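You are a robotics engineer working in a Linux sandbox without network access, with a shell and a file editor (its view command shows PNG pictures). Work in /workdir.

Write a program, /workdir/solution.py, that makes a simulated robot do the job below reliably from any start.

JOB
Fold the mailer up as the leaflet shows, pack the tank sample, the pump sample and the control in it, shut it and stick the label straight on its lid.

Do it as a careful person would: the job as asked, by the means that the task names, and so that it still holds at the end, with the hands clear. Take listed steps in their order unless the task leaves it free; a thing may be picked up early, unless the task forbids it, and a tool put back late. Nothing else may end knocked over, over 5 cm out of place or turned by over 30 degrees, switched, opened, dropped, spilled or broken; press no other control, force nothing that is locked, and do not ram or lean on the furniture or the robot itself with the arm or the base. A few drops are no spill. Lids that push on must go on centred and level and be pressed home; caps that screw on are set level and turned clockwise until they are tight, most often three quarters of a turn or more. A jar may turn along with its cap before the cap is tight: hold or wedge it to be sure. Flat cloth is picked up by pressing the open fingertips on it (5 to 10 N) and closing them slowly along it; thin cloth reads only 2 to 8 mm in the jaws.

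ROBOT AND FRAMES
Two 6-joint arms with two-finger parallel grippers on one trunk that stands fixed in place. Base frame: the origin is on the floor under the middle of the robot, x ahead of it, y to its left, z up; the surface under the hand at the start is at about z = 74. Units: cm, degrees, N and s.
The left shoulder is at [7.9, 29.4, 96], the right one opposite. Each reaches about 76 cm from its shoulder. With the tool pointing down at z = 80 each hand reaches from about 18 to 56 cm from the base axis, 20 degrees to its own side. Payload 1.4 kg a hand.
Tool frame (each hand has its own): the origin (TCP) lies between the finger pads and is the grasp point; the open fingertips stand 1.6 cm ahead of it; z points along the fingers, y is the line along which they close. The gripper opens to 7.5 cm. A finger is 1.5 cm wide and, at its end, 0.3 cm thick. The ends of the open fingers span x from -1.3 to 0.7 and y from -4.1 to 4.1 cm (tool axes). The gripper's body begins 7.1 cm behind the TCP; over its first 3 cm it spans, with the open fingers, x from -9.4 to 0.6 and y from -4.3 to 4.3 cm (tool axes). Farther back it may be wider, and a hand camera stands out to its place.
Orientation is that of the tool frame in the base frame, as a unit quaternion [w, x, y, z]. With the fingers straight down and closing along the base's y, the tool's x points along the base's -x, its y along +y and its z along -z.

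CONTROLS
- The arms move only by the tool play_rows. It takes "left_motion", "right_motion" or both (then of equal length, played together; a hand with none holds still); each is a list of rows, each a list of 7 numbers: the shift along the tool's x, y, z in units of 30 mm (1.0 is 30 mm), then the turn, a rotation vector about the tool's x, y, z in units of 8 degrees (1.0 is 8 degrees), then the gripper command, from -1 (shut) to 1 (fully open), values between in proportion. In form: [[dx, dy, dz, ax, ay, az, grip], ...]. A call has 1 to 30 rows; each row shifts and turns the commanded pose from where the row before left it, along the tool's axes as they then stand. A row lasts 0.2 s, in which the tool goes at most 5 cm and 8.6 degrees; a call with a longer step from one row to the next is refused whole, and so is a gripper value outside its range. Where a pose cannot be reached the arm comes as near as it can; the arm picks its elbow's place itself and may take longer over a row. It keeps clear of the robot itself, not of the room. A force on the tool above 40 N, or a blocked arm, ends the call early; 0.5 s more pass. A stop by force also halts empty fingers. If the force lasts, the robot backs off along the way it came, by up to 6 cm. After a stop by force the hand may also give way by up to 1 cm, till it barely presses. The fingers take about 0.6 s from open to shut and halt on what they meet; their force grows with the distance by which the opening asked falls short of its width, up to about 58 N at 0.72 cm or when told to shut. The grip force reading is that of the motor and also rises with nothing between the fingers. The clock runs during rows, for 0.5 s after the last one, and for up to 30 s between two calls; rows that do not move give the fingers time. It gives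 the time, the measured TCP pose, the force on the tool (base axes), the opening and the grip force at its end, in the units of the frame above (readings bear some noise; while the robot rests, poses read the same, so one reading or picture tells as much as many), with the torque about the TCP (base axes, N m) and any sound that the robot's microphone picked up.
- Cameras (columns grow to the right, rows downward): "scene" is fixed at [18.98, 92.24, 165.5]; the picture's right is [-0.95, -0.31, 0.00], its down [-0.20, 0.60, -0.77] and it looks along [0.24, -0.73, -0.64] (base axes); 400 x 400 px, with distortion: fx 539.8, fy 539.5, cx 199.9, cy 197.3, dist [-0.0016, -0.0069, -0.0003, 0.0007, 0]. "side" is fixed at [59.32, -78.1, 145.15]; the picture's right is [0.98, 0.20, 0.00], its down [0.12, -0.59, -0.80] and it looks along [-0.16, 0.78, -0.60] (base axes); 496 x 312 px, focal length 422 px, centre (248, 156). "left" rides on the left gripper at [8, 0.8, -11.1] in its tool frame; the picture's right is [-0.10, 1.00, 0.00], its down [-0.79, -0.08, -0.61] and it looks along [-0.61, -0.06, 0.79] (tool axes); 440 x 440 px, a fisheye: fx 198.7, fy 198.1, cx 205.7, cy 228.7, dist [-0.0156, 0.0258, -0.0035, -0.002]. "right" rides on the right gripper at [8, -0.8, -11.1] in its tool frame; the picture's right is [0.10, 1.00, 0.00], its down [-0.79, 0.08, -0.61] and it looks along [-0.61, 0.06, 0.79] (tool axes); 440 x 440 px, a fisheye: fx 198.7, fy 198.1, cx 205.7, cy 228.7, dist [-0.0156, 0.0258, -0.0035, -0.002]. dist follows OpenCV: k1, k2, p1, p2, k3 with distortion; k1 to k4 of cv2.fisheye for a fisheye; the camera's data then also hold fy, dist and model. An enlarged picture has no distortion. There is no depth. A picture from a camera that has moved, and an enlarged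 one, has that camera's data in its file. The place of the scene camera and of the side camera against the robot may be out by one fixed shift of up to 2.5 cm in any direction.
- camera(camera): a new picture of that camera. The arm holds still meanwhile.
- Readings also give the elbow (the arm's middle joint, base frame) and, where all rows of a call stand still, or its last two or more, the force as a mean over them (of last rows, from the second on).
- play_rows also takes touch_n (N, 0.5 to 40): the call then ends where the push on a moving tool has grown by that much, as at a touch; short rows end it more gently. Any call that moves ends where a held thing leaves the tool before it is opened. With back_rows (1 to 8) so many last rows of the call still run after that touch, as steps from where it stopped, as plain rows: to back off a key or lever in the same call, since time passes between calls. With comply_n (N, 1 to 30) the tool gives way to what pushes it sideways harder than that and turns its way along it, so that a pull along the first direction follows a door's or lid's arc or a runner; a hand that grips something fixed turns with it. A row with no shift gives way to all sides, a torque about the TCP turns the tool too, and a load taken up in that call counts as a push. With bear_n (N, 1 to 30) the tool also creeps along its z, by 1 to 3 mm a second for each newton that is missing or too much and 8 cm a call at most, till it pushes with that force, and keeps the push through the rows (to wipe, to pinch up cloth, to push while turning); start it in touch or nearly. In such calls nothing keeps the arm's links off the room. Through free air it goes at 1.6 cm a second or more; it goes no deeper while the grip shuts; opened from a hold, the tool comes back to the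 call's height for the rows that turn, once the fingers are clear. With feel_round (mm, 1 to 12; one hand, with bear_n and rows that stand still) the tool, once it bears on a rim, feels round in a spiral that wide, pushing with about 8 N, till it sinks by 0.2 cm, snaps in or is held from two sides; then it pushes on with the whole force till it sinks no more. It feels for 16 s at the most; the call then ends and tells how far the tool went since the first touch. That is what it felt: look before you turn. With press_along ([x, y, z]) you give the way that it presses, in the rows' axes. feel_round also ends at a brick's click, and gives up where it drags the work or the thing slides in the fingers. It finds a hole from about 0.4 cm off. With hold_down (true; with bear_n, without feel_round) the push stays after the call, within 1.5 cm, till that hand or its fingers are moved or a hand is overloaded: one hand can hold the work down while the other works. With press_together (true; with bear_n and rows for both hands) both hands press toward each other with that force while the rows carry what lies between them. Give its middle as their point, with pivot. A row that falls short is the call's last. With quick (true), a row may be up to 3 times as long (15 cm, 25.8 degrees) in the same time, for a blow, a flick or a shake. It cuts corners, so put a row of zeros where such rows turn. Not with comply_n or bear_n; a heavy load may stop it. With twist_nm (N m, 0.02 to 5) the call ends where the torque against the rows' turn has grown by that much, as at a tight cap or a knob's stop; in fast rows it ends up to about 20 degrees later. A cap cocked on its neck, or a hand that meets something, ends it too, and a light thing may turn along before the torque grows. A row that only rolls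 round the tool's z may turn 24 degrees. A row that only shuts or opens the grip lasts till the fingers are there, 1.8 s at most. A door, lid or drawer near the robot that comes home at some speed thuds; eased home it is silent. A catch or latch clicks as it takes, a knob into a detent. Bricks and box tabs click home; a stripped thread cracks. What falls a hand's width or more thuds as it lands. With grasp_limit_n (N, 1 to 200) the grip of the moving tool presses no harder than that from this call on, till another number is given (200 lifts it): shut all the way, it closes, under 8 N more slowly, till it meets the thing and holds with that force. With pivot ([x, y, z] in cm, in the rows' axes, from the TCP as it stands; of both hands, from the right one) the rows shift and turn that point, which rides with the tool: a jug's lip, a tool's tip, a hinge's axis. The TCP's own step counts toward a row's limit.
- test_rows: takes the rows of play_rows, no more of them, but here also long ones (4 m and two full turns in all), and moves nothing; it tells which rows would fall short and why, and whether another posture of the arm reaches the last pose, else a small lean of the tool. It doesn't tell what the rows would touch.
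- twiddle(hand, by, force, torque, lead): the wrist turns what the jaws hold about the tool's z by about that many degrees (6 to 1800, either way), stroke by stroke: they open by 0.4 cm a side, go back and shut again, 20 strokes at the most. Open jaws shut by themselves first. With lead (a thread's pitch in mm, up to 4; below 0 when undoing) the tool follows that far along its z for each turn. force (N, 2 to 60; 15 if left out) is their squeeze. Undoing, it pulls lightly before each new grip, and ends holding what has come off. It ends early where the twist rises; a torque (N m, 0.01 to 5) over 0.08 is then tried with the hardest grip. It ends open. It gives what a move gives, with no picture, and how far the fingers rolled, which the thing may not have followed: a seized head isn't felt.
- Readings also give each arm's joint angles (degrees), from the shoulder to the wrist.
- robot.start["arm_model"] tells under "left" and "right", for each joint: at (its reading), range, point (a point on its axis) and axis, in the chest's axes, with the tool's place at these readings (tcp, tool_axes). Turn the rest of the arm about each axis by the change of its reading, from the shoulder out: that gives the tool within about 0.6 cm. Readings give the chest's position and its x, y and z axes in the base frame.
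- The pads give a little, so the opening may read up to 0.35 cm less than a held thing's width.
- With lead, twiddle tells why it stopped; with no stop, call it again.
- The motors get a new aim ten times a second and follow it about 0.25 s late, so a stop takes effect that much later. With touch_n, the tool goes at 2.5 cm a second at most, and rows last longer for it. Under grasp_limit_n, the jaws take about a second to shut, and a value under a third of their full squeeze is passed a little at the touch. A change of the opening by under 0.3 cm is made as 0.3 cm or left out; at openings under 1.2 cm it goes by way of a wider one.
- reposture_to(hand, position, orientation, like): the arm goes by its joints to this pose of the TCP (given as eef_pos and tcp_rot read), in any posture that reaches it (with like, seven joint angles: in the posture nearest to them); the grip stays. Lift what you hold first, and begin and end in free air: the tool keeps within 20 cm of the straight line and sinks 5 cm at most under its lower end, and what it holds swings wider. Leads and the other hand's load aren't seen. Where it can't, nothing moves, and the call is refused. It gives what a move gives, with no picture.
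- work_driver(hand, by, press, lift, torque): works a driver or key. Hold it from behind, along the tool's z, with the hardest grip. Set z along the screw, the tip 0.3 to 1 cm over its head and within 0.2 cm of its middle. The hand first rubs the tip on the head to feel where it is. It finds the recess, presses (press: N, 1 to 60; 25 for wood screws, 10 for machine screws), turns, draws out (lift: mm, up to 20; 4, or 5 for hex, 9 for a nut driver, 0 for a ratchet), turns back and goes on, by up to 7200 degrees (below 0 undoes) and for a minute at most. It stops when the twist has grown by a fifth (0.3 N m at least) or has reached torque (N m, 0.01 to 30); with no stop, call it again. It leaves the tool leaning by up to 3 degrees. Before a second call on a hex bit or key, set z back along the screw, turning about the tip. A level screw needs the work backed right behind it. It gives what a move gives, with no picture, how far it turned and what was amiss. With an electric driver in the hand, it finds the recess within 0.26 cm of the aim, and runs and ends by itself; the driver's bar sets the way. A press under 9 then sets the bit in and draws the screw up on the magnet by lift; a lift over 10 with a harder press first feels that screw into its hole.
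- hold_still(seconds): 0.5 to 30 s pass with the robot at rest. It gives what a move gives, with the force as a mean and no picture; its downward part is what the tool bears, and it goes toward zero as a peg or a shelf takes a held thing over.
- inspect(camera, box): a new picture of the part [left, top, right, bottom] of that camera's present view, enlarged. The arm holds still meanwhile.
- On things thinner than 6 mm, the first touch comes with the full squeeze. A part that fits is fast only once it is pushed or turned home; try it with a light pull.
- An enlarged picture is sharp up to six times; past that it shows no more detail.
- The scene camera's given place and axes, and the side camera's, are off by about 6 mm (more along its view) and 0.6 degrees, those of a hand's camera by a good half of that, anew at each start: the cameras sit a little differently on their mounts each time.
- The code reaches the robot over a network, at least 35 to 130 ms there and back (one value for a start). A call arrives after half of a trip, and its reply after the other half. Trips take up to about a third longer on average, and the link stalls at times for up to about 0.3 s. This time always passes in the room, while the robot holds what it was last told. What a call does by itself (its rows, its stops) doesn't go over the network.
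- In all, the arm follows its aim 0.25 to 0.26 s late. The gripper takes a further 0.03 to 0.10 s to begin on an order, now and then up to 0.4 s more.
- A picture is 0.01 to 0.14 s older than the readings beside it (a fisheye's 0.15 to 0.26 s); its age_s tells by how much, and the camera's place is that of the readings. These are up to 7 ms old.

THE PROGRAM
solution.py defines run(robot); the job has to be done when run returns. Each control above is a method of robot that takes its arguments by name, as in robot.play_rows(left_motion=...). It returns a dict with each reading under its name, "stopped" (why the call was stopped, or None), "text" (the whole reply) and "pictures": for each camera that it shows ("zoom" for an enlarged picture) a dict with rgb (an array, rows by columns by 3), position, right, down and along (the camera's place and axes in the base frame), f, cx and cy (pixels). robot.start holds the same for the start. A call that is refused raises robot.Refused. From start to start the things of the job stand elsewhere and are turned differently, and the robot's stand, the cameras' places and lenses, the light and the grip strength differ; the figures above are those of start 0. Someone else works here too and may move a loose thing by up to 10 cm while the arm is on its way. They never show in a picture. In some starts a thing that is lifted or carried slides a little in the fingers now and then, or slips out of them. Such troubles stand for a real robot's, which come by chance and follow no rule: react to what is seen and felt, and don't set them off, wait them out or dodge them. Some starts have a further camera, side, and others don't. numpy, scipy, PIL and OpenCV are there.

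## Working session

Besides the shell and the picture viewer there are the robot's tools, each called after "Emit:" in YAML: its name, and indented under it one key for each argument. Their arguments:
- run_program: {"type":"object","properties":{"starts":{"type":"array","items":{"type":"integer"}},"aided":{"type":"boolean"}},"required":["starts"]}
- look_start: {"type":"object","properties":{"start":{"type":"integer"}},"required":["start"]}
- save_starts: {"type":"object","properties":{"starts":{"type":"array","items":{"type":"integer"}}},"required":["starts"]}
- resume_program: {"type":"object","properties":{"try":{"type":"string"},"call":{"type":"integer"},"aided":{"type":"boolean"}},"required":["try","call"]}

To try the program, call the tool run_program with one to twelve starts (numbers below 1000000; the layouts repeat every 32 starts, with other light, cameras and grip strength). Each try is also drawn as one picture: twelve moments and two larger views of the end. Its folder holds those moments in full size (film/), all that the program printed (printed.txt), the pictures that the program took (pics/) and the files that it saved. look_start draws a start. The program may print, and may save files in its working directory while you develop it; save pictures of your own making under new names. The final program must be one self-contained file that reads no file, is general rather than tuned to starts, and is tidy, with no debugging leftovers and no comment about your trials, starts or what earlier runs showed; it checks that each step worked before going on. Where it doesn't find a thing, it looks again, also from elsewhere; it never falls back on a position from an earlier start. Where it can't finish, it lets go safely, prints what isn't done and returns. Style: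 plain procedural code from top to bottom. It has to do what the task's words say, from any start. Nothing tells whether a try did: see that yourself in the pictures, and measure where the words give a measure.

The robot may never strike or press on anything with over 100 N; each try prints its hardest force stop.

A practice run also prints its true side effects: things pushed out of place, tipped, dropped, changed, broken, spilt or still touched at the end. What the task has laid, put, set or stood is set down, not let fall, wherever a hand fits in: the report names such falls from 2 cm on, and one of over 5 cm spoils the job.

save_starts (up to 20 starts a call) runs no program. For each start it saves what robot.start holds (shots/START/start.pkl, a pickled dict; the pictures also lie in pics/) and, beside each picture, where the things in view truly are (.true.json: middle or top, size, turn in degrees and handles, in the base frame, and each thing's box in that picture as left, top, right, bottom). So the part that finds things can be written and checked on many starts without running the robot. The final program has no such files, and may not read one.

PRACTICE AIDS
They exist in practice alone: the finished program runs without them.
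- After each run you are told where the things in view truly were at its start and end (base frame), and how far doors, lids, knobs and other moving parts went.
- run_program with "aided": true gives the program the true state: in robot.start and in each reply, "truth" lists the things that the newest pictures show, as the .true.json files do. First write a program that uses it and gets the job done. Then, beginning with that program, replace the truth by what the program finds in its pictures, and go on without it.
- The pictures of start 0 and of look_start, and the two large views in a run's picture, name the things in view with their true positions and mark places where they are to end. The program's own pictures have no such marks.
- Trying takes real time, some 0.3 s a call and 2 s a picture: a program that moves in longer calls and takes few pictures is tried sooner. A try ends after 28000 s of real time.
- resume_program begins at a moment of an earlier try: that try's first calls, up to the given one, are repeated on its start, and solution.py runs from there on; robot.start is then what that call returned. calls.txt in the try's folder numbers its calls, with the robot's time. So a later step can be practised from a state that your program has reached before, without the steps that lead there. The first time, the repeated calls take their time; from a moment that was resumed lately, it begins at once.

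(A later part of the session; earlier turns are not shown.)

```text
start 110: the program ran to its end; ended at 820 s after 474 calls; force stops 5, the hardest at 40 N; side effects: lab box back is still touched; lab box left dust is still touched; lab box left back ear is still touched; picture: runs/122_start110/film.png
truly, at the start (base frame, cm): mailer middle [51.2, 4.2, 74.1], turned 103.0 degrees; tank sample middle [65.4, 19.6, 75.7], turned -145.0 degrees; mailer inside top [50.8, 4.1, 74.3], turned 103.0 degrees; pump sample middle [49.3, 33.0, 75.7], turned -36.0 degrees; control middle [36.1, 22.5, 75.7], turned -6.0 degrees; label middle [38.0, -27.8, 81.5], turned -77.0 degrees; mailer right back ear middle [41.1, 12.9, 74.1], turned to 0.0 degrees (shut 90.0, open 0.0); mailer right lid wing middle [33.4, 10.2, 74.1], turned to 0.0 degrees (shut 90.0, open 0.0); mailer right inner wall middle [47.1, 21.9, 74.1], turned to -0.0 degrees (shut 90.0, open 0.0); mailer right wall top middle [47.8, 18.8, 74.1], turned to -0.0 degrees (shut 90.0, open 0.0); mailer right outer wall middle [48.5, 15.7, 74.1], turned to -0.0 degrees (shut 90.0, open 0.0); mailer tuck flap middle [28.3, -1.0, 74.1], turned to 0.0 degrees (shut 90.0, open 0.0); mailer lid middle [35.6, 0.6, 74.1], turned to -0.0 degrees (shut 90.0, open 0.0); mailer left lid wing middle [37.8, -8.9, 74.1], turned to 0.0 degrees (shut 90.0, open 0.0); mailer back wall middle [43.3, 2.4, 74.1], turned to -0.0 degrees (shut 90.0, open 0.0); mailer right front ear middle [56.5, 16.5, 74.1], turned to -0.0 degrees (shut 90.0, open 0.0)
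truly, at the end (base frame, cm): mailer middle [38.6, 10.5, 74.3], turned -68.0 degrees; tank sample middle [59.2, 31.7, 75.7], turned -145.0 degrees; mailer inside top [39.0, 10.6, 74.4], turned -68.0 degrees; pump sample middle [64.9, 29.9, 75.7], turned -36.0 degrees; control middle [58.8, 37.5, 75.7], turned -65.0 degrees; label middle [38.0, -27.8, 81.5], turned -77.0 degrees; mailer left back ear middle [39.5, 22.4, 76.9], turned to 1.6 degrees (shut 90.0, open 0.0); mailer left lid wing middle [40.4, 21.7, 84.9], turned to 0.6 degrees (shut 90.0, open 0.0); mailer right wall top middle [41.9, 2.6, 80.1], turned to 82.1 degrees (shut 90.0, open 0.0); mailer right front ear middle [39.0, 1.5, 77.2], turned to 89.4 degrees (shut 90.0, open 0.0); mailer left outer wall middle [34.3, 21.4, 74.3], turned to 0.6 degrees (shut 90.0, open 0.0); mailer right inner wall middle [41.7, 2.9, 77.3], turned to 97.1 degrees (shut 90.0, open 0.0); mailer right outer wall middle [41.9, 2.3, 77.2], turned to 89.5 degrees (shut 90.0, open 0.0); mailer left wall top middle [33.1, 24.4, 74.3], turned to 0.2 degrees (shut 90.0, open 0.0); mailer back wall middle [43.6, 12.4, 77.1], turned to 87.4 degrees (shut 90.0, open 0.0); mailer front wall middle [33.8, 8.5, 77.2], turned to 88.0 degrees (shut 90.0, open 0.0)
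truly, parts that move: mailer right back ear turns from 90 (shut) to 0 (open) degrees: 0 at the start, 0 to 132.8 on the way, 89.4 at the end; mailer right lid wing turns from 90 (shut) to 0 (open) degrees: 0 at the start, 0 to 7.6 on the way, 0.1 at the end; mailer right inner wall turns from 90 (shut) to 0 (open) degrees: -0 at the start, -0.1 to 106.2 on the way, 97.1 at the end; mailer right wall top turns from 90 (shut) to 0 (open) degrees: -0 at the start, -0 to 97.7 on the way, 82.1 at the end; mailer right outer wall turns from 90 (shut) to 0 (open) degrees: -0 at the start, -0 to 90.5 on the way, 89.5 at the end; mailer tuck flap turns from 90 (shut) to 0 (open) degrees: 0 at the start, 0 to 0.9 on the way, 0.6 at the end; mailer lid turns from 90 (shut) to 0 (open) degrees: -0 at the start, -0.3 to 0.8 on the way, -0.2 at the end; mailer left lid wing turns from 90 (shut) to 0 (open) degrees: 0 at the start, -1.9 to 1.9 on the way, 0.6 at the end
lift_front_wall TROUBLE 86 drag_blank the left and the right hand was stopped (stopped in row 10 (left hand): the force on the tool passed its limit
lift_front_wall TROUBLE 109 drag_blank the left and the right hand was stopped (stopped in row 10 (right hand): the arm was blocked (hand on somethin
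lift_front_wall TROUBLE 132 drag_blank the left and the right hand was stopped (stopped in row 5 (left hand): the force on the tool passed its limit 
lift_front_wall TROUBLE 170 drag_blank the left and the right hand was stopped (stopped in row 9 (right hand): the force on the tool passed its limit
lift_front_wall TROUBLE 200 drag_blank the left and the right hand was stopped (stopped in row 9 (right hand): the force on the tool passed its limit
lift_front_wall TROUBLE 224 drag_blank the left and the right hand was stopped (stopped in row 6 (right hand): the force on the tool passed its limit
fold_left_ears == end call 474 t=820 wall=1916

start 114: the program ran to its end; ended at 402 s after 214 calls; force stops 0; side effects: lab box back is still touched; lab box lid is still touched; lab box left dust is still touched; lab box left back ear is still touched; picture: runs/122_start114/film.png
truly, at the start (base frame, cm): mailer middle [38.6, 3.6, 74.1], turned -80.0 degrees; tank sample middle [37.8, 40.4, 75.7], turned -107.0 degrees; mailer inside top [39.0, 3.7, 74.3], turned -80.0 degrees; pump sample middle [56.9, 30.1, 75.7], turned 73.0 degrees; control middle [26.8, 34.5, 75.7], turned 94.0 degrees; label middle [49.7, -20.7, 81.5], turned -106.0 degrees; mailer left inner wall middle [35.5, 21.5, 74.1], turned to -0.0 degrees (shut 90.0, open 0.0); mailer left wall top middle [36.0, 18.4, 74.1], turned to -0.0 degrees (shut 90.0, open 0.0); mailer left outer wall middle [36.6, 15.2, 74.1], turned to -0.0 degrees (shut 90.0, open 0.0); mailer left front ear middle [28.9, 12.9, 74.1], turned to -0.0 degrees (shut 90.0, open 0.0); mailer left back ear middle [44.5, 15.5, 74.1], turned to 0.0 degrees (shut 90.0, open 0.0); mailer left lid wing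 middle [52.6, 16.0, 74.1], turned to 0.0 degrees (shut 90.0, open 0.0); mailer front wall middle [30.7, 2.3, 74.1], turned to 0.0 degrees (shut 90.0, open 0.0); mailer back wall middle [46.5, 5.0, 74.1], turned to -0.0 degrees (shut 90.0, open 0.0); mailer lid middle [54.3, 6.3, 74.1], turned to -0.0 degrees (shut 90.0, open 0.0); label feeder middle [53.9, -21.9, 77.7], turned -106.0 degrees
truly, at the end (base frame, cm): mailer middle [37.9, 10.7, 74.2], turned -68.0 degrees; tank sample middle [37.8, 40.4, 75.7], turned -107.0 degrees; mailer inside top [38.3, 10.8, 74.4], turned -68.0 degrees; pump sample middle [56.9, 30.1, 75.7], turned 73.0 degrees; control middle [26.8, 34.5, 75.7], turned 94.0 degrees; label middle [49.7, -20.7, 81.5], turned -106.0 degrees; mailer left back ear middle [38.7, 22.6, 76.9], turned to 3.9 degrees (shut 90.0, open 0.0); mailer left lid wing middle [39.4, 21.9, 85.0], turned to 2.1 degrees (shut 90.0, open 0.0); mailer right wall top middle [41.2, 2.8, 80.0], turned to 86.3 degrees (shut 90.0, open 0.0); mailer right front ear middle [38.4, 1.7, 77.1], turned to 89.4 degrees (shut 90.0, open 0.0); mailer left outer wall middle [33.5, 21.6, 74.2], turned to 0.4 degrees (shut 90.0, open 0.0); mailer right inner wall middle [41.0, 3.1, 77.2], turned to 93.0 degrees (shut 90.0, open 0.0); mailer right outer wall middle [41.3, 2.5, 77.1], turned to 89.5 degrees (shut 90.0, open 0.0); mailer back wall middle [42.8, 12.7, 77.1], turned to 87.4 degrees (shut 90.0, open 0.0); mailer left wall top middle [32.3, 24.6, 74.3], turned to -0.0 degrees (shut 90.0, open 0.0); mailer front wall middle [33.1, 8.7, 77.1], turned to 88.0 degrees (shut 90.0, open 0.0)
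truly, parts that move: mailer left inner wall turns from 90 (shut) to 0 (open) degrees: -0 at the start, -0.1 to -0 on the way, -0.1 at the end; mailer left wall top turns from 90 (shut) to 0 (open) degrees: -0 at the start, -0 to -0 on the way, -0 at the end; mailer left outer wall turns from 90 (shut) to 0 (open) degrees: -0 at the start, -0 to 1.8 on the way, 0.4 at the end; mailer left front ear turns from 90 (shut) to 0 (open) degrees: -0 at the start, -24.9 to 0.2 on the way, -10 at the end; mailer left back ear turns from 90 (shut) to 0 (open) degrees: 0 at the start, -4.8 to 6.1 on the way, 3.9 at the end; mailer left lid wing turns from 90 (shut) to 0 (open) degrees: 0 at the start, -2.2 to 3.7 on the way, 2.1 at the end; mailer front wall turns from 90 (shut) to 0 (open) degrees: 0 at the start, 0 to 147.3 on the way, 88 at the end; mailer back wall turns from 90 (shut) to 0 (open) degrees: -0 at the start, -0.1 to 128.3 on the way, 87.4 at the end
fold_left_ears == end call 214 t=402 wall=1208

start 117: the program ran to its end; ended at 631 s after 376 calls; force stops 0; side effects: lab box back is still touched; lab box lid is still touched; lab box left dust is still touched; lab box left back ear is still touched; picture: runs/122_start117/film.png
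truly, at the start (base frame, cm): mailer middle [48.2, 7.9, 74.1], turned 140.0 degrees; tank sample middle [47.3, 39.2, 75.7], turned 32.0 degrees; mailer inside top [47.9, 7.6, 74.3], turned 140.0 degrees; pump sample middle [63.9, 26.1, 75.7], turned 95.0 degrees; control middle [37.2, 34.9, 75.7], turned 149.0 degrees; label middle [40.7, -23.8, 81.5], turned -76.0 degrees; mailer right lid wing middle [30.4, 1.8, 74.1], turned to 0.0 degrees (shut 90.0, open 0.0); mailer right inner wall middle [34.2, 19.4, 74.1], turned to -0.0 degrees (shut 90.0, open 0.0); mailer right wall top middle [36.6, 17.4, 74.1], turned to -0.0 degrees (shut 90.0, open 0.0); mailer tuck flap middle [33.2, -10.2, 74.1], turned to -0.0 degrees (shut 90.0, open 0.0); mailer right front ear middle [44.9, 20.8, 74.1], turned to -0.0 degrees (shut 90.0, open 0.0); mailer lid middle [38.0, -4.4, 74.1], turned to -0.0 degrees (shut 90.0, open 0.0); mailer right outer wall middle [39.1, 15.3, 74.1], turned to -0.0 degrees (shut 90.0, open 0.0); mailer right back ear middle [34.9, 8.6, 74.1], turned to 0.0 degrees (shut 90.0, open 0.0); mailer back wall middle [43.0, 1.6, 74.1], turned to -0.0 degrees (shut 90.0, open 0.0); mailer left lid wing middle [45.6, -10.7, 74.1], turned to 0.0 degrees (shut 90.0, open 0.0)
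truly, at the end (base frame, cm): mailer middle [39.9, 12.9, 74.4], turned -79.0 degrees; tank sample middle [47.3, 39.2, 75.7], turned 32.0 degrees; mailer inside top [40.3, 13.0, 74.5], turned -79.0 degrees; pump sample middle [56.4, 35.9, 75.7], turned 95.0 degrees; control middle [63.3, 37.6, 75.7], turned 93.0 degrees; label middle [40.7, -23.9, 81.5], turned -75.0 degrees; mailer left back ear middle [43.2, 24.4, 76.9], turned to 2.0 degrees (shut 90.0, open 0.0); mailer left lid wing middle [44.1, 23.7, 84.9], turned to 0.9 degrees (shut 90.0, open 0.0); mailer right wall top middle [41.7, 4.6, 80.2], turned to 84.3 degrees (shut 90.0, open 0.0); mailer right front ear middle [38.7, 4.0, 77.3], turned to 89.4 degrees (shut 90.0, open 0.0); mailer left outer wall middle [37.7, 24.4, 74.4], turned to 0.7 degrees (shut 90.0, open 0.0); mailer right inner wall middle [41.5, 4.9, 77.4], turned to 95.0 degrees (shut 90.0, open 0.0); mailer right outer wall middle [41.7, 4.2, 77.3], turned to 89.5 degrees (shut 90.0, open 0.0); mailer back wall middle [45.2, 13.9, 77.1], turned to 87.4 degrees (shut 90.0, open 0.0); mailer left wall top middle [37.1, 27.6, 74.5], turned to 0.1 degrees (shut 90.0, open 0.0); mailer front wall middle [34.9, 12.0, 77.5], turned to 88.4 degrees (shut 90.0, open 0.0)
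truly, parts that move: mailer right lid wing turns from 90 (shut) to 0 (open) degrees: 0 at the start, -2.5 to 1.2 on the way, -1.3 at the end; mailer right inner wall turns from 90 (shut) to 0 (open) degrees: -0 at the start, -0.1 to 105.1 on the way, 95 at the end; mailer right wall top turns from 90 (shut) to 0 (open) degrees: -0 at the start, -0 to 94 on the way, 84.3 at the end; mailer tuck flap turns from 90 (shut) to 0 (open) degrees: -0 at the start, -0 to 0.4 on the way, 0.3 at the end; mailer right front ear turns from 90 (shut) to 0 (open) degrees: -0 at the start, -44.7 to 145.5 on the way, 89.4 at the end; mailer lid turns from 90 (shut) to 0 (open) degrees: -0 at the start, -0.9 to 1.3 on the way, 0.2 at the end; mailer right outer wall turns from 90 (shut) to 0 (open) degrees: -0 at the start, -0 to 90.5 on the way, 89.5 at the end; mailer right back ear turns from 90 (shut) to 0 (open) degrees: 0 at the start, -0.2 to 148.8 on the way, 89.4 at the end
lift_front_wall TROUBLE 78 drag_blank the left and the right hand was stopped (stopped in row 10 (right hand): the arm was blocked (hand on somethin
lift_front_wall TROUBLE 131 drag_blank the left and the right hand was stopped (stopped in row 10 (right hand): the arm was blocked (hand on somethin
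lift_front_wall TROUBLE 154 drag_blank the left and the right hand was stopped (stopped in row 10 (right hand): the arm was blocked (hand on somethin
lift_front_wall TROUBLE 177 drag_blank the left and the right hand was stopped (stopped in row 8 (right hand): the arm was blocked (hand on something
fold_left_ears == end call 376 t=631 wall=1677

start 119: the program ran to its end; ended at 495 s after 281 calls; force stops 0; side effects: none; picture: runs/122_start119/film.png
truly, at the start (base frame, cm): mailer middle [38.3, 15.9, 74.1], turned -87.0 degrees; tank sample middle [40.0, 43.7, 75.7], turned 158.0 degrees; mailer inside top [38.7, 16.0, 74.3], turned -87.0 degrees; pump sample middle [51.2, 35.6, 75.7], turned -152.0 degrees; control middle [62.3, 35.5, 75.7], turned 77.0 degrees; label middle [44.0, -20.7, 81.5], turned -87.0 degrees; mailer right front ear middle [31.0, 4.7, 74.1], turned to -0.0 degrees (shut 90.0, open 0.0); mailer left front ear middle [29.7, 26.2, 74.1], turned to -0.0 degrees (shut 90.0, open 0.0); mailer right outer wall middle [39.0, 4.2, 74.1], turned to -0.0 degrees (shut 90.0, open 0.0); mailer right wall top middle [39.2, 1.0, 74.1], turned to -0.0 degrees (shut 90.0, open 0.0); mailer left wall top middle [37.4, 30.9, 74.1], turned to -0.0 degrees (shut 90.0, open 0.0); mailer left inner wall middle [37.2, 34.0, 74.1], turned to -0.0 degrees (shut 90.0, open 0.0); mailer right inner wall middle [39.4, -2.2, 74.1], turned to -0.0 degrees (shut 90.0, open 0.0); mailer left outer wall middle [37.6, 27.7, 74.1], turned to -0.0 degrees (shut 90.0, open 0.0); mailer front wall middle [30.3, 15.5, 74.1], turned to 0.0 degrees (shut 90.0, open 0.0); mailer right back ear middle [46.8, 5.7, 74.1], turned to 0.0 degrees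 (shut 90.0, open 0.0)
truly, at the end (base frame, cm): mailer middle [35.2, 9.5, 74.1], turned -76.0 degrees; tank sample middle [40.0, 43.7, 75.7], turned 158.0 degrees; mailer inside top [35.6, 9.6, 74.3], turned -76.0 degrees; pump sample middle [51.2, 35.6, 75.7], turned -152.0 degrees; control middle [62.3, 35.5, 75.7], turned 77.0 degrees; label middle [44.0, -20.7, 81.5], turned -87.0 degrees; label feeder middle [48.2, -20.4, 77.7], turned -87.0 degrees; white lead middle [38.4, 59.0, 74.2]; mailer left inner wall middle [30.9, 27.1, 74.2], turned to -0.1 degrees (shut 90.0, open 0.0); mailer left wall top middle [31.7, 24.0, 74.2], turned to 0.2 degrees (shut 90.0, open 0.0); mailer left front ear middle [26.7, 18.4, 76.8], turned to -12.4 degrees (shut 90.0, open 0.0); red lead middle [38.4, 71.0, 74.2]; mailer left outer wall middle [32.4, 20.9, 74.2], turned to 0.5 degrees (shut 90.0, open 0.0); mailer right wall top middle [38.1, -2.6, 79.0], turned to 40.9 degrees (shut 90.0, open 0.0); mailer left lid wing middle [41.2, 21.0, 84.4], turned to 1.5 degrees (shut 90.0, open 0.0)
truly, parts that move: mailer right front ear turns from 90 (shut) to 0 (open) degrees: -0 at the start, -29.3 to 146.8 on the way, 84.3 at the end; mailer left front ear turns from 90 (shut) to 0 (open) degrees: -0 at the start, -29.3 to 0.1 on the way, -12.4 at the end; mailer right outer wall turns from 90 (shut) to 0 (open) degrees: -0 at the start, -0 to 91.4 on the way, 51.6 at the end; mailer right wall top turns from 90 (shut) to 0 (open) degrees: -0 at the start, -0 to 74.2 on the way, 40.9 at the end; mailer left wall top turns from 90 (shut) to 0 (open) degrees: -0 at the start, -0 to 0.5 on the way, 0.2 at the end; mailer left inner wall turns from 90 (shut) to 0 (open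) degrees: -0 at the start, -0.1 to -0 on the way, -0.1 at the end; mailer right inner wall turns from 90 (shut) to 0 (open) degrees: -0 at the start, -0 to 119.6 on the way, 70.7 at the end; mailer left outer wall turns from 90 (shut) to 0 (open) degrees: -0 at the start, -0.1 to 1.2 on the way, 0.5 at the end
fold_right_side TROUBLE 233 fold_right_side the right side wall did not click home
fold_right_side TROUBLE 272 fold_right_side the right side wall did not click home

start 127: the program ran to its end; ended at 393 s after 234 calls; force stops 0; side effects: lab box back is still touched; lab box left dust is still touched; lab box left back ear is still touched; picture: runs/122_start127/film.png
truly, at the start (base frame, cm): mailer middle [46.7, 11.0, 74.1], turned -82.0 degrees; tank sample middle [50.8, 34.6, 75.7], turned -157.0 degrees; mailer inside top [47.1, 11.0, 74.3], turned -82.0 degrees; pump sample middle [44.9, 41.2, 75.7], turned 112.0 degrees; control middle [57.1, 46.4, 75.7], turned -44.0 degrees; label middle [62.7, -10.9, 81.5], turned -101.0 degrees; mailer right front ear middle [40.3, -0.8, 74.1], turned to -0.0 degrees (shut 90.0, open 0.0); mailer front wall middle [38.7, 9.9, 74.1], turned to 0.0 degrees (shut 90.0, open 0.0); mailer right outer wall middle [48.2, -0.7, 74.1], turned to -0.0 degrees (shut 90.0, open 0.0); mailer right wall top middle [48.7, -3.9, 74.1], turned to -0.0 degrees (shut 90.0, open 0.0); mailer left front ear middle [37.4, 20.5, 74.1], turned to -0.0 degrees (shut 90.0, open 0.0); mailer right inner wall middle [49.1, -7.0, 74.1], turned to -0.0 degrees (shut 90.0, open 0.0); mailer left outer wall middle [45.1, 22.6, 74.1], turned to -0.0 degrees (shut 90.0, open 0.0); mailer right back ear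 middle [55.9, 1.4, 74.1], turned to 0.0 degrees (shut 90.0, open 0.0); mailer back wall middle [54.7, 12.0, 74.1], turned to -0.0 degrees (shut 90.0, open 0.0); mailer left wall top middle [44.6, 25.8, 74.1], turned to -0.0 degrees (shut 90.0, open 0.0)
truly, at the end (base frame, cm): mailer middle [42.0, -2.6, 74.4], turned -87.0 degrees; tank sample middle [50.8, 34.6, 75.7], turned -157.0 degrees; mailer inside top [42.4, -2.6, 74.5], turned -87.0 degrees; pump sample middle [44.9, 41.2, 75.7], turned 112.0 degrees; control middle [57.1, 46.4, 75.7], turned -44.0 degrees; label middle [62.7, -10.9, 81.5], turned -101.0 degrees; mailer left back ear middle [46.9, 8.4, 76.9], turned to 1.2 degrees (shut 90.0, open 0.0); mailer left lid wing middle [47.6, 7.5, 84.9], turned to 0.5 degrees (shut 90.0, open 0.0); mailer right wall top middle [42.6, -11.1, 80.2], turned to 87.4 degrees (shut 90.0, open 0.0); mailer right front ear middle [39.5, -11.2, 77.3], turned to 89.4 degrees (shut 90.0, open 0.0); mailer left outer wall middle [41.5, 9.2, 74.4], turned to 0.8 degrees (shut 90.0, open 0.0); mailer right inner wall middle [42.5, -10.7, 77.4], turned to 91.9 degrees (shut 90.0, open 0.0); mailer right outer wall middle [42.5, -11.4, 77.3], turned to 89.5 degrees (shut 90.0, open 0.0); mailer left wall top middle [41.3, 12.4, 74.4], turned to 0.4 degrees (shut 90.0, open 0.0); mailer back wall middle [47.4, -2.3, 77.1], turned to 87.4 degrees (shut 90.0, open 0.0); mailer front wall middle [36.9, -2.8, 77.4], turned to 88.1 degrees (shut 90.0, open 0.0)
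truly, parts that move: mailer right front ear turns from 90 (shut) to 0 (open) degrees: -0 at the start, -17.4 to 144.6 on the way, 89.4 at the end; mailer front wall turns from 90 (shut) to 0 (open) degrees: 0 at the start, 0 to 144.4 on the way, 88.1 at the end; mailer right outer wall turns from 90 (shut) to 0 (open) degrees: -0 at the start, -0 to 90.5 on the way, 89.5 at the end; mailer right wall top turns from 90 (shut) to 0 (open) degrees: -0 at the start, -0 to 95.9 on the way, 87.4 at the end; mailer left front ear turns from 90 (shut) to 0 (open) degrees: -0 at the start, -17.4 to 0.1 on the way, -4.6 at the end; mailer right inner wall turns from 90 (shut) to 0 (open) degrees: -0 at the start, -0 to 109 on the way, 91.9 at the end; mailer left outer wall turns from 90 (shut) to 0 (open) degrees: -0 at the start, -0 to 1.3 on the way, 0.8 at the end; mailer right back ear turns from 90 (shut) to 0 (open) degrees: 0 at the start, 0 to 129.5 on the way, 89.4 at the end
fold_left_ears == end call 234 t=393 wall=1065

start 106: the program ran to its end; ended at 417 s after 240 calls; force stops 0; side effects: lab box back is still touched; lab box lid is still touched; lab box left dust is still touched; lab box left back ear is still touched; picture: runs/122_start106/film.png
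truly, at the start (base frame, cm): mailer middle [35.7, -7.1, 74.1], turned -107.0 degrees; tank sample middle [33.3, 16.2, 75.7], turned 51.0 degrees; mailer inside top [36.1, -7.2, 74.3], turned -107.0 degrees; pump sample middle [48.4, 17.1, 75.7], turned -146.0 degrees; control middle [40.2, 19.1, 75.7], turned 20.0 degrees; label middle [53.4, -41.6, 81.5], turned -89.0 degrees; mailer right outer wall middle [32.3, -18.3, 74.1], turned to -0.0 degrees (shut 90.0, open 0.0); mailer left front ear middle [31.4, 5.5, 74.1], turned to -0.0 degrees (shut 90.0, open 0.0); mailer right front ear middle [25.0, -15.0, 74.1], turned to -0.0 degrees (shut 90.0, open 0.0); mailer front wall middle [28.1, -4.7, 74.1], turned to 0.0 degrees (shut 90.0, open 0.0); mailer right wall top middle [31.3, -21.4, 74.1], turned to -0.0 degrees (shut 90.0, open 0.0); mailer left wall top middle [40.2, 7.2, 74.1], turned to -0.0 degrees (shut 90.0, open 0.0); mailer left inner wall middle [41.1, 10.3, 74.1], turned to -0.0 degrees (shut 90.0, open 0.0); mailer left outer wall middle [39.2, 4.2, 74.1], turned to -0.0 degrees (shut 90.0, open 0.0); mailer right back ear middle [40.1, -19.7, 74.1], turned to 0.0 degrees (shut 90.0, open 0.0); mailer back wall middle [43.4, -9.5, 74.1], turned to -0.0 degrees (shut 90.0, open 0.0)
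truly, at the end (base frame, cm): mailer middle [40.1, -0.2, 74.2], turned -83.0 degrees; tank sample middle [63.2, 20.8, 75.7], turned 51.0 degrees; mailer inside top [40.5, -0.1, 74.3], turned -83.0 degrees; pump sample middle [50.8, 28.7, 75.7], turned -145.0 degrees; control middle [59.1, 24.9, 75.7], turned 21.0 degrees; label middle [53.4, -41.6, 81.5], turned -89.0 degrees; mailer left back ear middle [44.0, 11.1, 76.9], turned to 1.8 degrees (shut 90.0, open 0.0); mailer left lid wing middle [44.6, 10.2, 85.0], turned to 0.5 degrees (shut 90.0, open 0.0); mailer right wall top middle [41.1, -8.6, 80.0], turned to 91.0 degrees (shut 90.0, open 0.0); mailer right front ear middle [38.1, -9.0, 77.0], turned to 89.4 degrees (shut 90.0, open 0.0); mailer left outer wall middle [38.7, 11.5, 74.2], turned to 0.7 degrees (shut 90.0, open 0.0); mailer right inner wall middle [41.1, -8.3, 77.2], turned to 88.3 degrees (shut 90.0, open 0.0); mailer right outer wall middle [41.1, -9.0, 77.1], turned to 89.5 degrees (shut 90.0, open 0.0); mailer back wall middle [45.3, 0.4, 77.1], turned to 87.8 degrees (shut 90.0, open 0.0); mailer left wall top middle [38.3, 14.7, 74.3], turned to 0.3 degrees (shut 90.0, open 0.0); mailer front wall middle [34.9, -0.8, 77.1], turned to 88.5 degrees (shut 90.0, open 0.0)
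truly, parts that move: mailer right outer wall turns from 90 (shut) to 0 (open) degrees: -0 at the start, -0 to 90.4 on the way, 89.5 at the end; mailer left front ear turns from 90 (shut) to 0 (open) degrees: -0 at the start, -29.3 to 0.3 on the way, -13 at the end; mailer right front ear turns from 90 (shut) to 0 (open) degrees: -0 at the start, -29.3 to 148.3 on the way, 89.4 at the end; mailer front wall turns from 90 (shut) to 0 (open) degrees: 0 at the start, 0 to 149 on the way, 88.5 at the end; mailer right wall top turns from 90 (shut) to 0 (open) degrees: -0 at the start, -0 to 98 on the way, 91 at the end; mailer left wall top turns from 90 (shut) to 0 (open) degrees: -0 at the start, -0 to 0.7 on the way, 0.3 at the end; mailer left inner wall turns from 90 (shut) to 0 (open) degrees: -0 at the start, -0 to -0 on the way, -0 at the end; mailer left outer wall turns from 90 (shut) to 0 (open) degrees: -0 at the start, -0 to 0.7 on the way, 0.7 at the end
fold_left_ears == end call 240 t=417 wall=1146

start 129: the program ran to its end; ended at 564 s after 322 calls; force stops 2, the hardest at 40 N; side effects: lab box back is still touched; lab box lid is still touched; lab box left dust is still touched; lab box left back ear is still touched; picture: runs/122_start129/film.png
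truly, at the start (base frame, cm): mailer middle [50.8, -9.8, 74.1], turned 74.0 degrees; tank sample middle [50.9, 18.1, 75.7], turned 72.0 degrees; mailer inside top [50.4, -9.7, 74.3], turned 74.0 degrees; pump sample middle [48.7, 26.4, 75.7], turned -85.0 degrees; control middle [58.1, 19.2, 75.7], turned -99.0 degrees; label middle [55.6, -37.4, 81.5], turned -83.0 degrees; white lead middle [43.4, 44.0, 74.2]; red lead middle [43.4, 56.0, 74.2]; white plug middle [55.4, 46.2, 74.6], turned -90.0 degrees; white plug middle [55.4, 41.8, 74.6], turned -90.0 degrees; red plug middle [55.4, 53.8, 74.6], turned -90.0 degrees; red plug middle [55.4, 58.2, 74.6], turned -90.0 degrees; mailer left inner wall middle [45.8, -27.3, 74.1], turned to -0.0 degrees (shut 90.0, open 0.0); mailer left wall top middle [46.7, -24.2, 74.1], turned to -0.0 degrees (shut 90.0, open 0.0); mailer left back ear middle [40.3, -18.0, 74.1], turned to 0.0 degrees (shut 90.0, open 0.0); mailer left lid wing middle [32.8, -14.8, 74.1], turned to 0.0 degrees (shut 90.0, open 0.0)
truly, at the end (base frame, cm): mailer middle [38.0, -1.7, 74.2], turned -77.0 degrees; tank sample middle [58.0, 29.4, 75.7], turned 72.0 degrees; mailer inside top [38.4, -1.6, 74.4], turned -77.0 degrees; pump sample middle [48.7, 26.4, 75.7], turned -85.0 degrees; control middle [41.9, 33.7, 75.7], turned -99.0 degrees; label middle [55.6, -37.4, 81.5], turned -83.0 degrees; mailer left back ear middle [40.8, 9.9, 76.9], turned to 1.7 degrees (shut 90.0, open 0.0); mailer left lid wing middle [41.4, 9.1, 85.0], turned to 1.0 degrees (shut 90.0, open 0.0); mailer right wall top middle [40.0, -10.0, 80.0], turned to 91.4 degrees (shut 90.0, open 0.0); mailer right front ear middle [37.1, -10.7, 77.1], turned to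 89.4 degrees (shut 90.0, open 0.0); mailer left outer wall middle [35.5, 9.7, 74.3], turned to 0.8 degrees (shut 90.0, open 0.0); mailer right inner wall middle [39.9, -9.7, 77.2], turned to 87.9 degrees (shut 90.0, open 0.0); mailer right outer wall middle [40.1, -10.4, 77.2], turned to 89.5 degrees (shut 90.0, open 0.0); mailer back wall middle [43.2, -0.6, 77.1], turned to 87.5 degrees (shut 90.0, open 0.0); mailer left wall top middle [34.7, 12.9, 74.3], turned to 0.0 degrees (shut 90.0, open 0.0); mailer lid middle [43.6, -0.5, 84.9], turned to 0.9 degrees (shut 90.0, open 0.0)
truly, parts that move: mailer left inner wall turns from 90 (shut) to 0 (open) degrees: -0 at the start, -0.1 to -0 on the way, -0.1 at the end; mailer left wall top turns from 90 (shut) to 0 (open) degrees: -0 at the start, -0 to 0.6 on the way, 0 at the end; mailer left back ear turns from 90 (shut) to 0 (open) degrees: 0 at the start, -5.1 to 2.6 on the way, 1.7 at the end; mailer left lid wing turns from 90 (shut) to 0 (open) degrees: 0 at the start, -2.6 to 1.7 on the way, 1 at the end; mailer back wall turns from 90 (shut) to 0 (open) degrees: -0 at the start, -2.1 to 128.4 on the way, 87.5 at the end; mailer right back ear turns from 90 (shut) to 0 (open) degrees: 0 at the start, 0 to 128.2 on the way, 89.4 at the end; mailer lid turns from 90 (shut) to 0 (open) degrees: -0 at the start, -0.8 to 1.3 on the way, 0.9 at the end; mailer right lid wing turns from 90 (shut) to 0 (open) degrees: 0 at the start, -0.7 to 11.4 on the way, -0.6 at the end
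lift_front_wall TROUBLE 82 drag_blank the left and the right hand was stopped (stopped in row 9 (left hand): the force on the tool passed its limit 
lift_front_wall TROUBLE 105 drag_blank the left and the right hand was stopped (stopped in row 10 (right hand): the arm was blocked (hand on somethin
lift_front_wall TROUBLE 169 pry_front_wall the left hand was stopped (stopped in row 7 (left hand): the force on the tool passed its limit at 40 N (the r
fold_left_ears == end call 322 t=564 wall=1505

start 136: the program ran to its end; ended at 568 s after 328 calls; force stops 0; side effects: lab box back is still touched; lab box lid is still touched; lab box left dust is still touched; lab box left back ear is still touched; picture: runs/122_start136/film.png
truly, at the start (base frame, cm): mailer middle [48.1, -8.4, 74.1], turned 123.0 degrees; tank sample middle [59.7, 16.3, 75.7], turned 165.0 degrees; mailer inside top [47.8, -8.6, 74.3], turned 123.0 degrees; pump sample middle [60.9, 5.4, 75.7], turned -95.0 degrees; control middle [39.8, 19.8, 75.7], turned 122.0 degrees; label middle [58.6, -42.9, 81.5], turned -63.0 degrees; mailer tuck flap middle [28.5, -21.2, 74.1], turned to -0.0 degrees (shut 90.0, open 0.0); mailer lid middle [34.8, -17.1, 74.1], turned to -0.0 degrees (shut 90.0, open 0.0); white lead middle [43.4, 39.0, 74.2]; mailer right lid wing middle [29.4, -8.9, 74.1], turned to 0.0 degrees (shut 90.0, open 0.0); red lead middle [43.4, 51.0, 74.2]; mailer back wall middle [41.4, -12.8, 74.1], turned to -0.0 degrees (shut 90.0, open 0.0); mailer right back ear middle [35.6, -3.7, 74.1], turned to 0.0 degrees (shut 90.0, open 0.0); mailer left lid wing middle [40.2, -25.3, 74.1], turned to 0.0 degrees (shut 90.0, open 0.0); mailer left back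 ear middle [47.4, -21.7, 74.1], turned to 0.0 degrees (shut 90.0, open 0.0); mailer right outer wall middle [41.7, 1.5, 74.1], turned to -0.0 degrees (shut 90.0, open 0.0)
truly, at the end (base frame, cm): mailer middle [39.6, 0.4, 74.3], turned -82.0 degrees; tank sample middle [59.7, 16.3, 75.7], turned 165.0 degrees; mailer inside top [40.0, 0.5, 74.4], turned -82.0 degrees; pump sample middle [49.7, 26.3, 75.7], turned -76.0 degrees; control middle [55.9, 24.1, 75.7], turned 122.0 degrees; label middle [58.6, -42.9, 81.5], turned -63.0 degrees; mailer left back ear middle [43.3, 11.8, 76.9], turned to 1.9 degrees (shut 90.0, open 0.0); mailer left lid wing middle [44.0, 10.9, 84.9], turned to 0.6 degrees (shut 90.0, open 0.0); mailer right wall top middle [40.9, -8.0, 80.1], turned to 87.5 degrees (shut 90.0, open 0.0); mailer right front ear middle [37.9, -8.4, 77.1], turned to 89.4 degrees (shut 90.0, open 0.0); mailer left outer wall middle [38.0, 12.0, 74.3], turned to 1.0 degrees (shut 90.0, open 0.0); mailer right inner wall middle [40.8, -7.6, 77.3], turned to 91.8 degrees (shut 90.0, open 0.0); mailer right outer wall middle [40.9, -8.4, 77.2], turned to 89.5 degrees (shut 90.0, open 0.0); mailer back wall middle [44.9, 1.2, 77.1], turned to 87.7 degrees (shut 90.0, open 0.0); mailer left wall top middle [37.5, 15.2, 74.4], turned to 0.5 degrees (shut 90.0, open 0.0); mailer lid middle [45.4, 1.2, 84.9], turned to -0.3 degrees (shut 90.0, open 0.0)
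truly, parts that move: mailer tuck flap turns from 90 (shut) to 0 (open) degrees: -0 at the start, -0 to 0.7 on the way, 0.6 at the end; mailer lid turns from 90 (shut) to 0 (open) degrees: -0 at the start, -1.7 to 1.4 on the way, -0.3 at the end; mailer right lid wing turns from 90 (shut) to 0 (open) degrees: 0 at the start, -0.1 to 9.3 on the way, -0.1 at the end; mailer back wall turns from 90 (shut) to 0 (open) degrees: -0 at the start, -3.4 to 128.6 on the way, 87.7 at the end; mailer right back ear turns from 90 (shut) to 0 (open) degrees: 0 at the start, 0 to 127.1 on the way, 89.4 at the end; mailer left lid wing turns from 90 (shut) to 0 (open) degrees: 0 at the start, -3.4 to 1.6 on the way, 0.6 at the end; mailer left back ear turns from 90 (shut) to 0 (open) degrees: 0 at the start, -6.5 to 3.1 on the way, 1.9 at the end; mailer right outer wall turns from 90 (shut) to 0 (open) degrees: -0 at the start, -0 to 90.5 on the way, 89.5 at the end
lift_front_wall TROUBLE 112 drag_blank the left and the right hand was stopped (stopped in row 10 (left hand): the arm was blocked (hand on something
fold_left_ears == end call 328 t=568 wall=1532

start 143: the program ran to its end; ended at 590 s after 330 calls; force stops 2, the hardest at 40 N; side effects: lab box back is still touched; lab box lid is still touched; lab box left dust is still touched; lab box left back ear is still touched; picture: runs/122_start143/film.png
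truly, at the start (base frame, cm): mailer middle [45.7, 1.8, 74.1], turned 137.0 degrees; tank sample middle [70.4, 19.6, 75.7], turned -100.0 degrees; mailer inside top [45.4, 1.6, 74.3], turned 137.0 degrees; pump sample middle [58.9, 23.3, 75.7], turned -12.0 degrees; control middle [49.0, 36.1, 75.7], turned 74.0 degrees; label middle [43.2, -32.4, 81.5], turned -83.0 degrees; mailer right lid wing middle [27.6, -3.1, 74.1], turned to 0.0 degrees (shut 90.0, open 0.0); mailer tuck flap middle [29.6, -15.2, 74.1], turned to -0.0 degrees (shut 90.0, open 0.0); mailer lid middle [34.7, -9.8, 74.1], turned to -0.0 degrees (shut 90.0, open 0.0); mailer right back ear middle [32.4, 3.5, 74.1], turned to 0.0 degrees (shut 90.0, open 0.0); white lead middle [43.4, 49.0, 74.2]; mailer back wall middle [40.1, -4.0, 74.1], turned to -0.0 degrees (shut 90.0, open 0.0); red lead middle [43.4, 61.0, 74.2]; mailer left lid wing middle [41.9, -16.5, 74.1], turned to 0.0 degrees (shut 90.0, open 0.0); mailer right outer wall middle [37.1, 9.9, 74.1], turned to -0.0 degrees (shut 90.0, open 0.0); mailer right wall top middle [34.8, 12.1, 74.1], turned to 0.0 degrees (shut 90.0, open 0.0)
truly, at the end (base frame, cm): mailer middle [36.4, 2.1, 74.4], turned -78.0 degrees; tank sample middle [70.4, 19.6, 75.7], turned -100.0 degrees; mailer inside top [36.8, 2.2, 74.5], turned -78.0 degrees; pump sample middle [58.9, 23.3, 75.7], turned -12.0 degrees; control middle [49.0, 36.1, 75.7], turned 74.0 degrees; label middle [43.2, -32.4, 81.5], turned -83.0 degrees; mailer left back ear middle [39.4, 13.7, 76.9], turned to 1.3 degrees (shut 90.0, open 0.0); mailer left lid wing middle [40.3, 12.9, 84.9], turned to 0.3 degrees (shut 90.0, open 0.0); mailer right wall top middle [38.4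, -6.2, 80.2], turned to 83.3 degrees (shut 90.0, open 0.0); mailer right front ear middle [35.3, -6.8, 77.3], turned to 89.4 degrees (shut 90.0, open 0.0); mailer left outer wall middle [33.9, 13.6, 74.4], turned to 0.9 degrees (shut 90.0, open 0.0); mailer right inner wall middle [38.2, -5.9, 77.4], turned to 96.0 degrees (shut 90.0, open 0.0); mailer right outer wall middle [38.3, -6.6, 77.3], turned to 89.5 degrees (shut 90.0, open 0.0); mailer back wall middle [41.6, 3.2, 77.1], turned to 87.4 degrees (shut 90.0, open 0.0); mailer lid middle [42.4, 3.3, 84.9], turned to -0.5 degrees (shut 90.0, open 0.0); mailer front wall middle [31.4, 1.0, 77.5], turned to 88.4 degrees (shut 90.0, open 0.0)
truly, parts that move: mailer right lid wing turns from 90 (shut) to 0 (open) degrees: 0 at the start, 0 to 1.3 on the way, 1.2 at the end; mailer tuck flap turns from 90 (shut) to 0 (open) degrees: -0 at the start, -0 to 0.8 on the way, 0.7 at the end; mailer lid turns from 90 (shut) to 0 (open) degrees: -0 at the start, -0.6 to 2.4 on the way, -0.5 at the end; mailer right back ear turns from 90 (shut) to 0 (open) degrees: 0 at the start, 0 to 154.1 on the way, 89.4 at the end; mailer back wall turns from 90 (shut) to 0 (open) degrees: -0 at the start, -3.9 to 129.6 on the way, 87.4 at the end; mailer left lid wing turns from 90 (shut) to 0 (open) degrees: 0 at the start, -1.6 to 1.3 on the way, 0.3 at the end; mailer right outer wall turns from 90 (shut) to 0 (open) degrees: -0 at the start, -0 to 90.5 on the way, 89.5 at the end; mailer right wall top turns from 90 (shut) to 0 (open) degrees: 0 at the start, -0.1 to 91.5 on the way, 83.3 at the end
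lift_front_wall TROUBLE 72 drag_blank the left and the right hand was stopped (stopped in row 10 (left hand): the arm was blocked (hand on something
lift_front_wall TROUBLE 93 drag_blank the left and the right hand was stopped (stopped in row 2 (right hand): the force on the tool passed its limit
lift_front_wall TROUBLE 131 drag_blank the left and the right hand was stopped (stopped in row 2 (left hand): the force on the tool passed its limit 
fold_left_ears == end call 330 t=590 wall=1528
```

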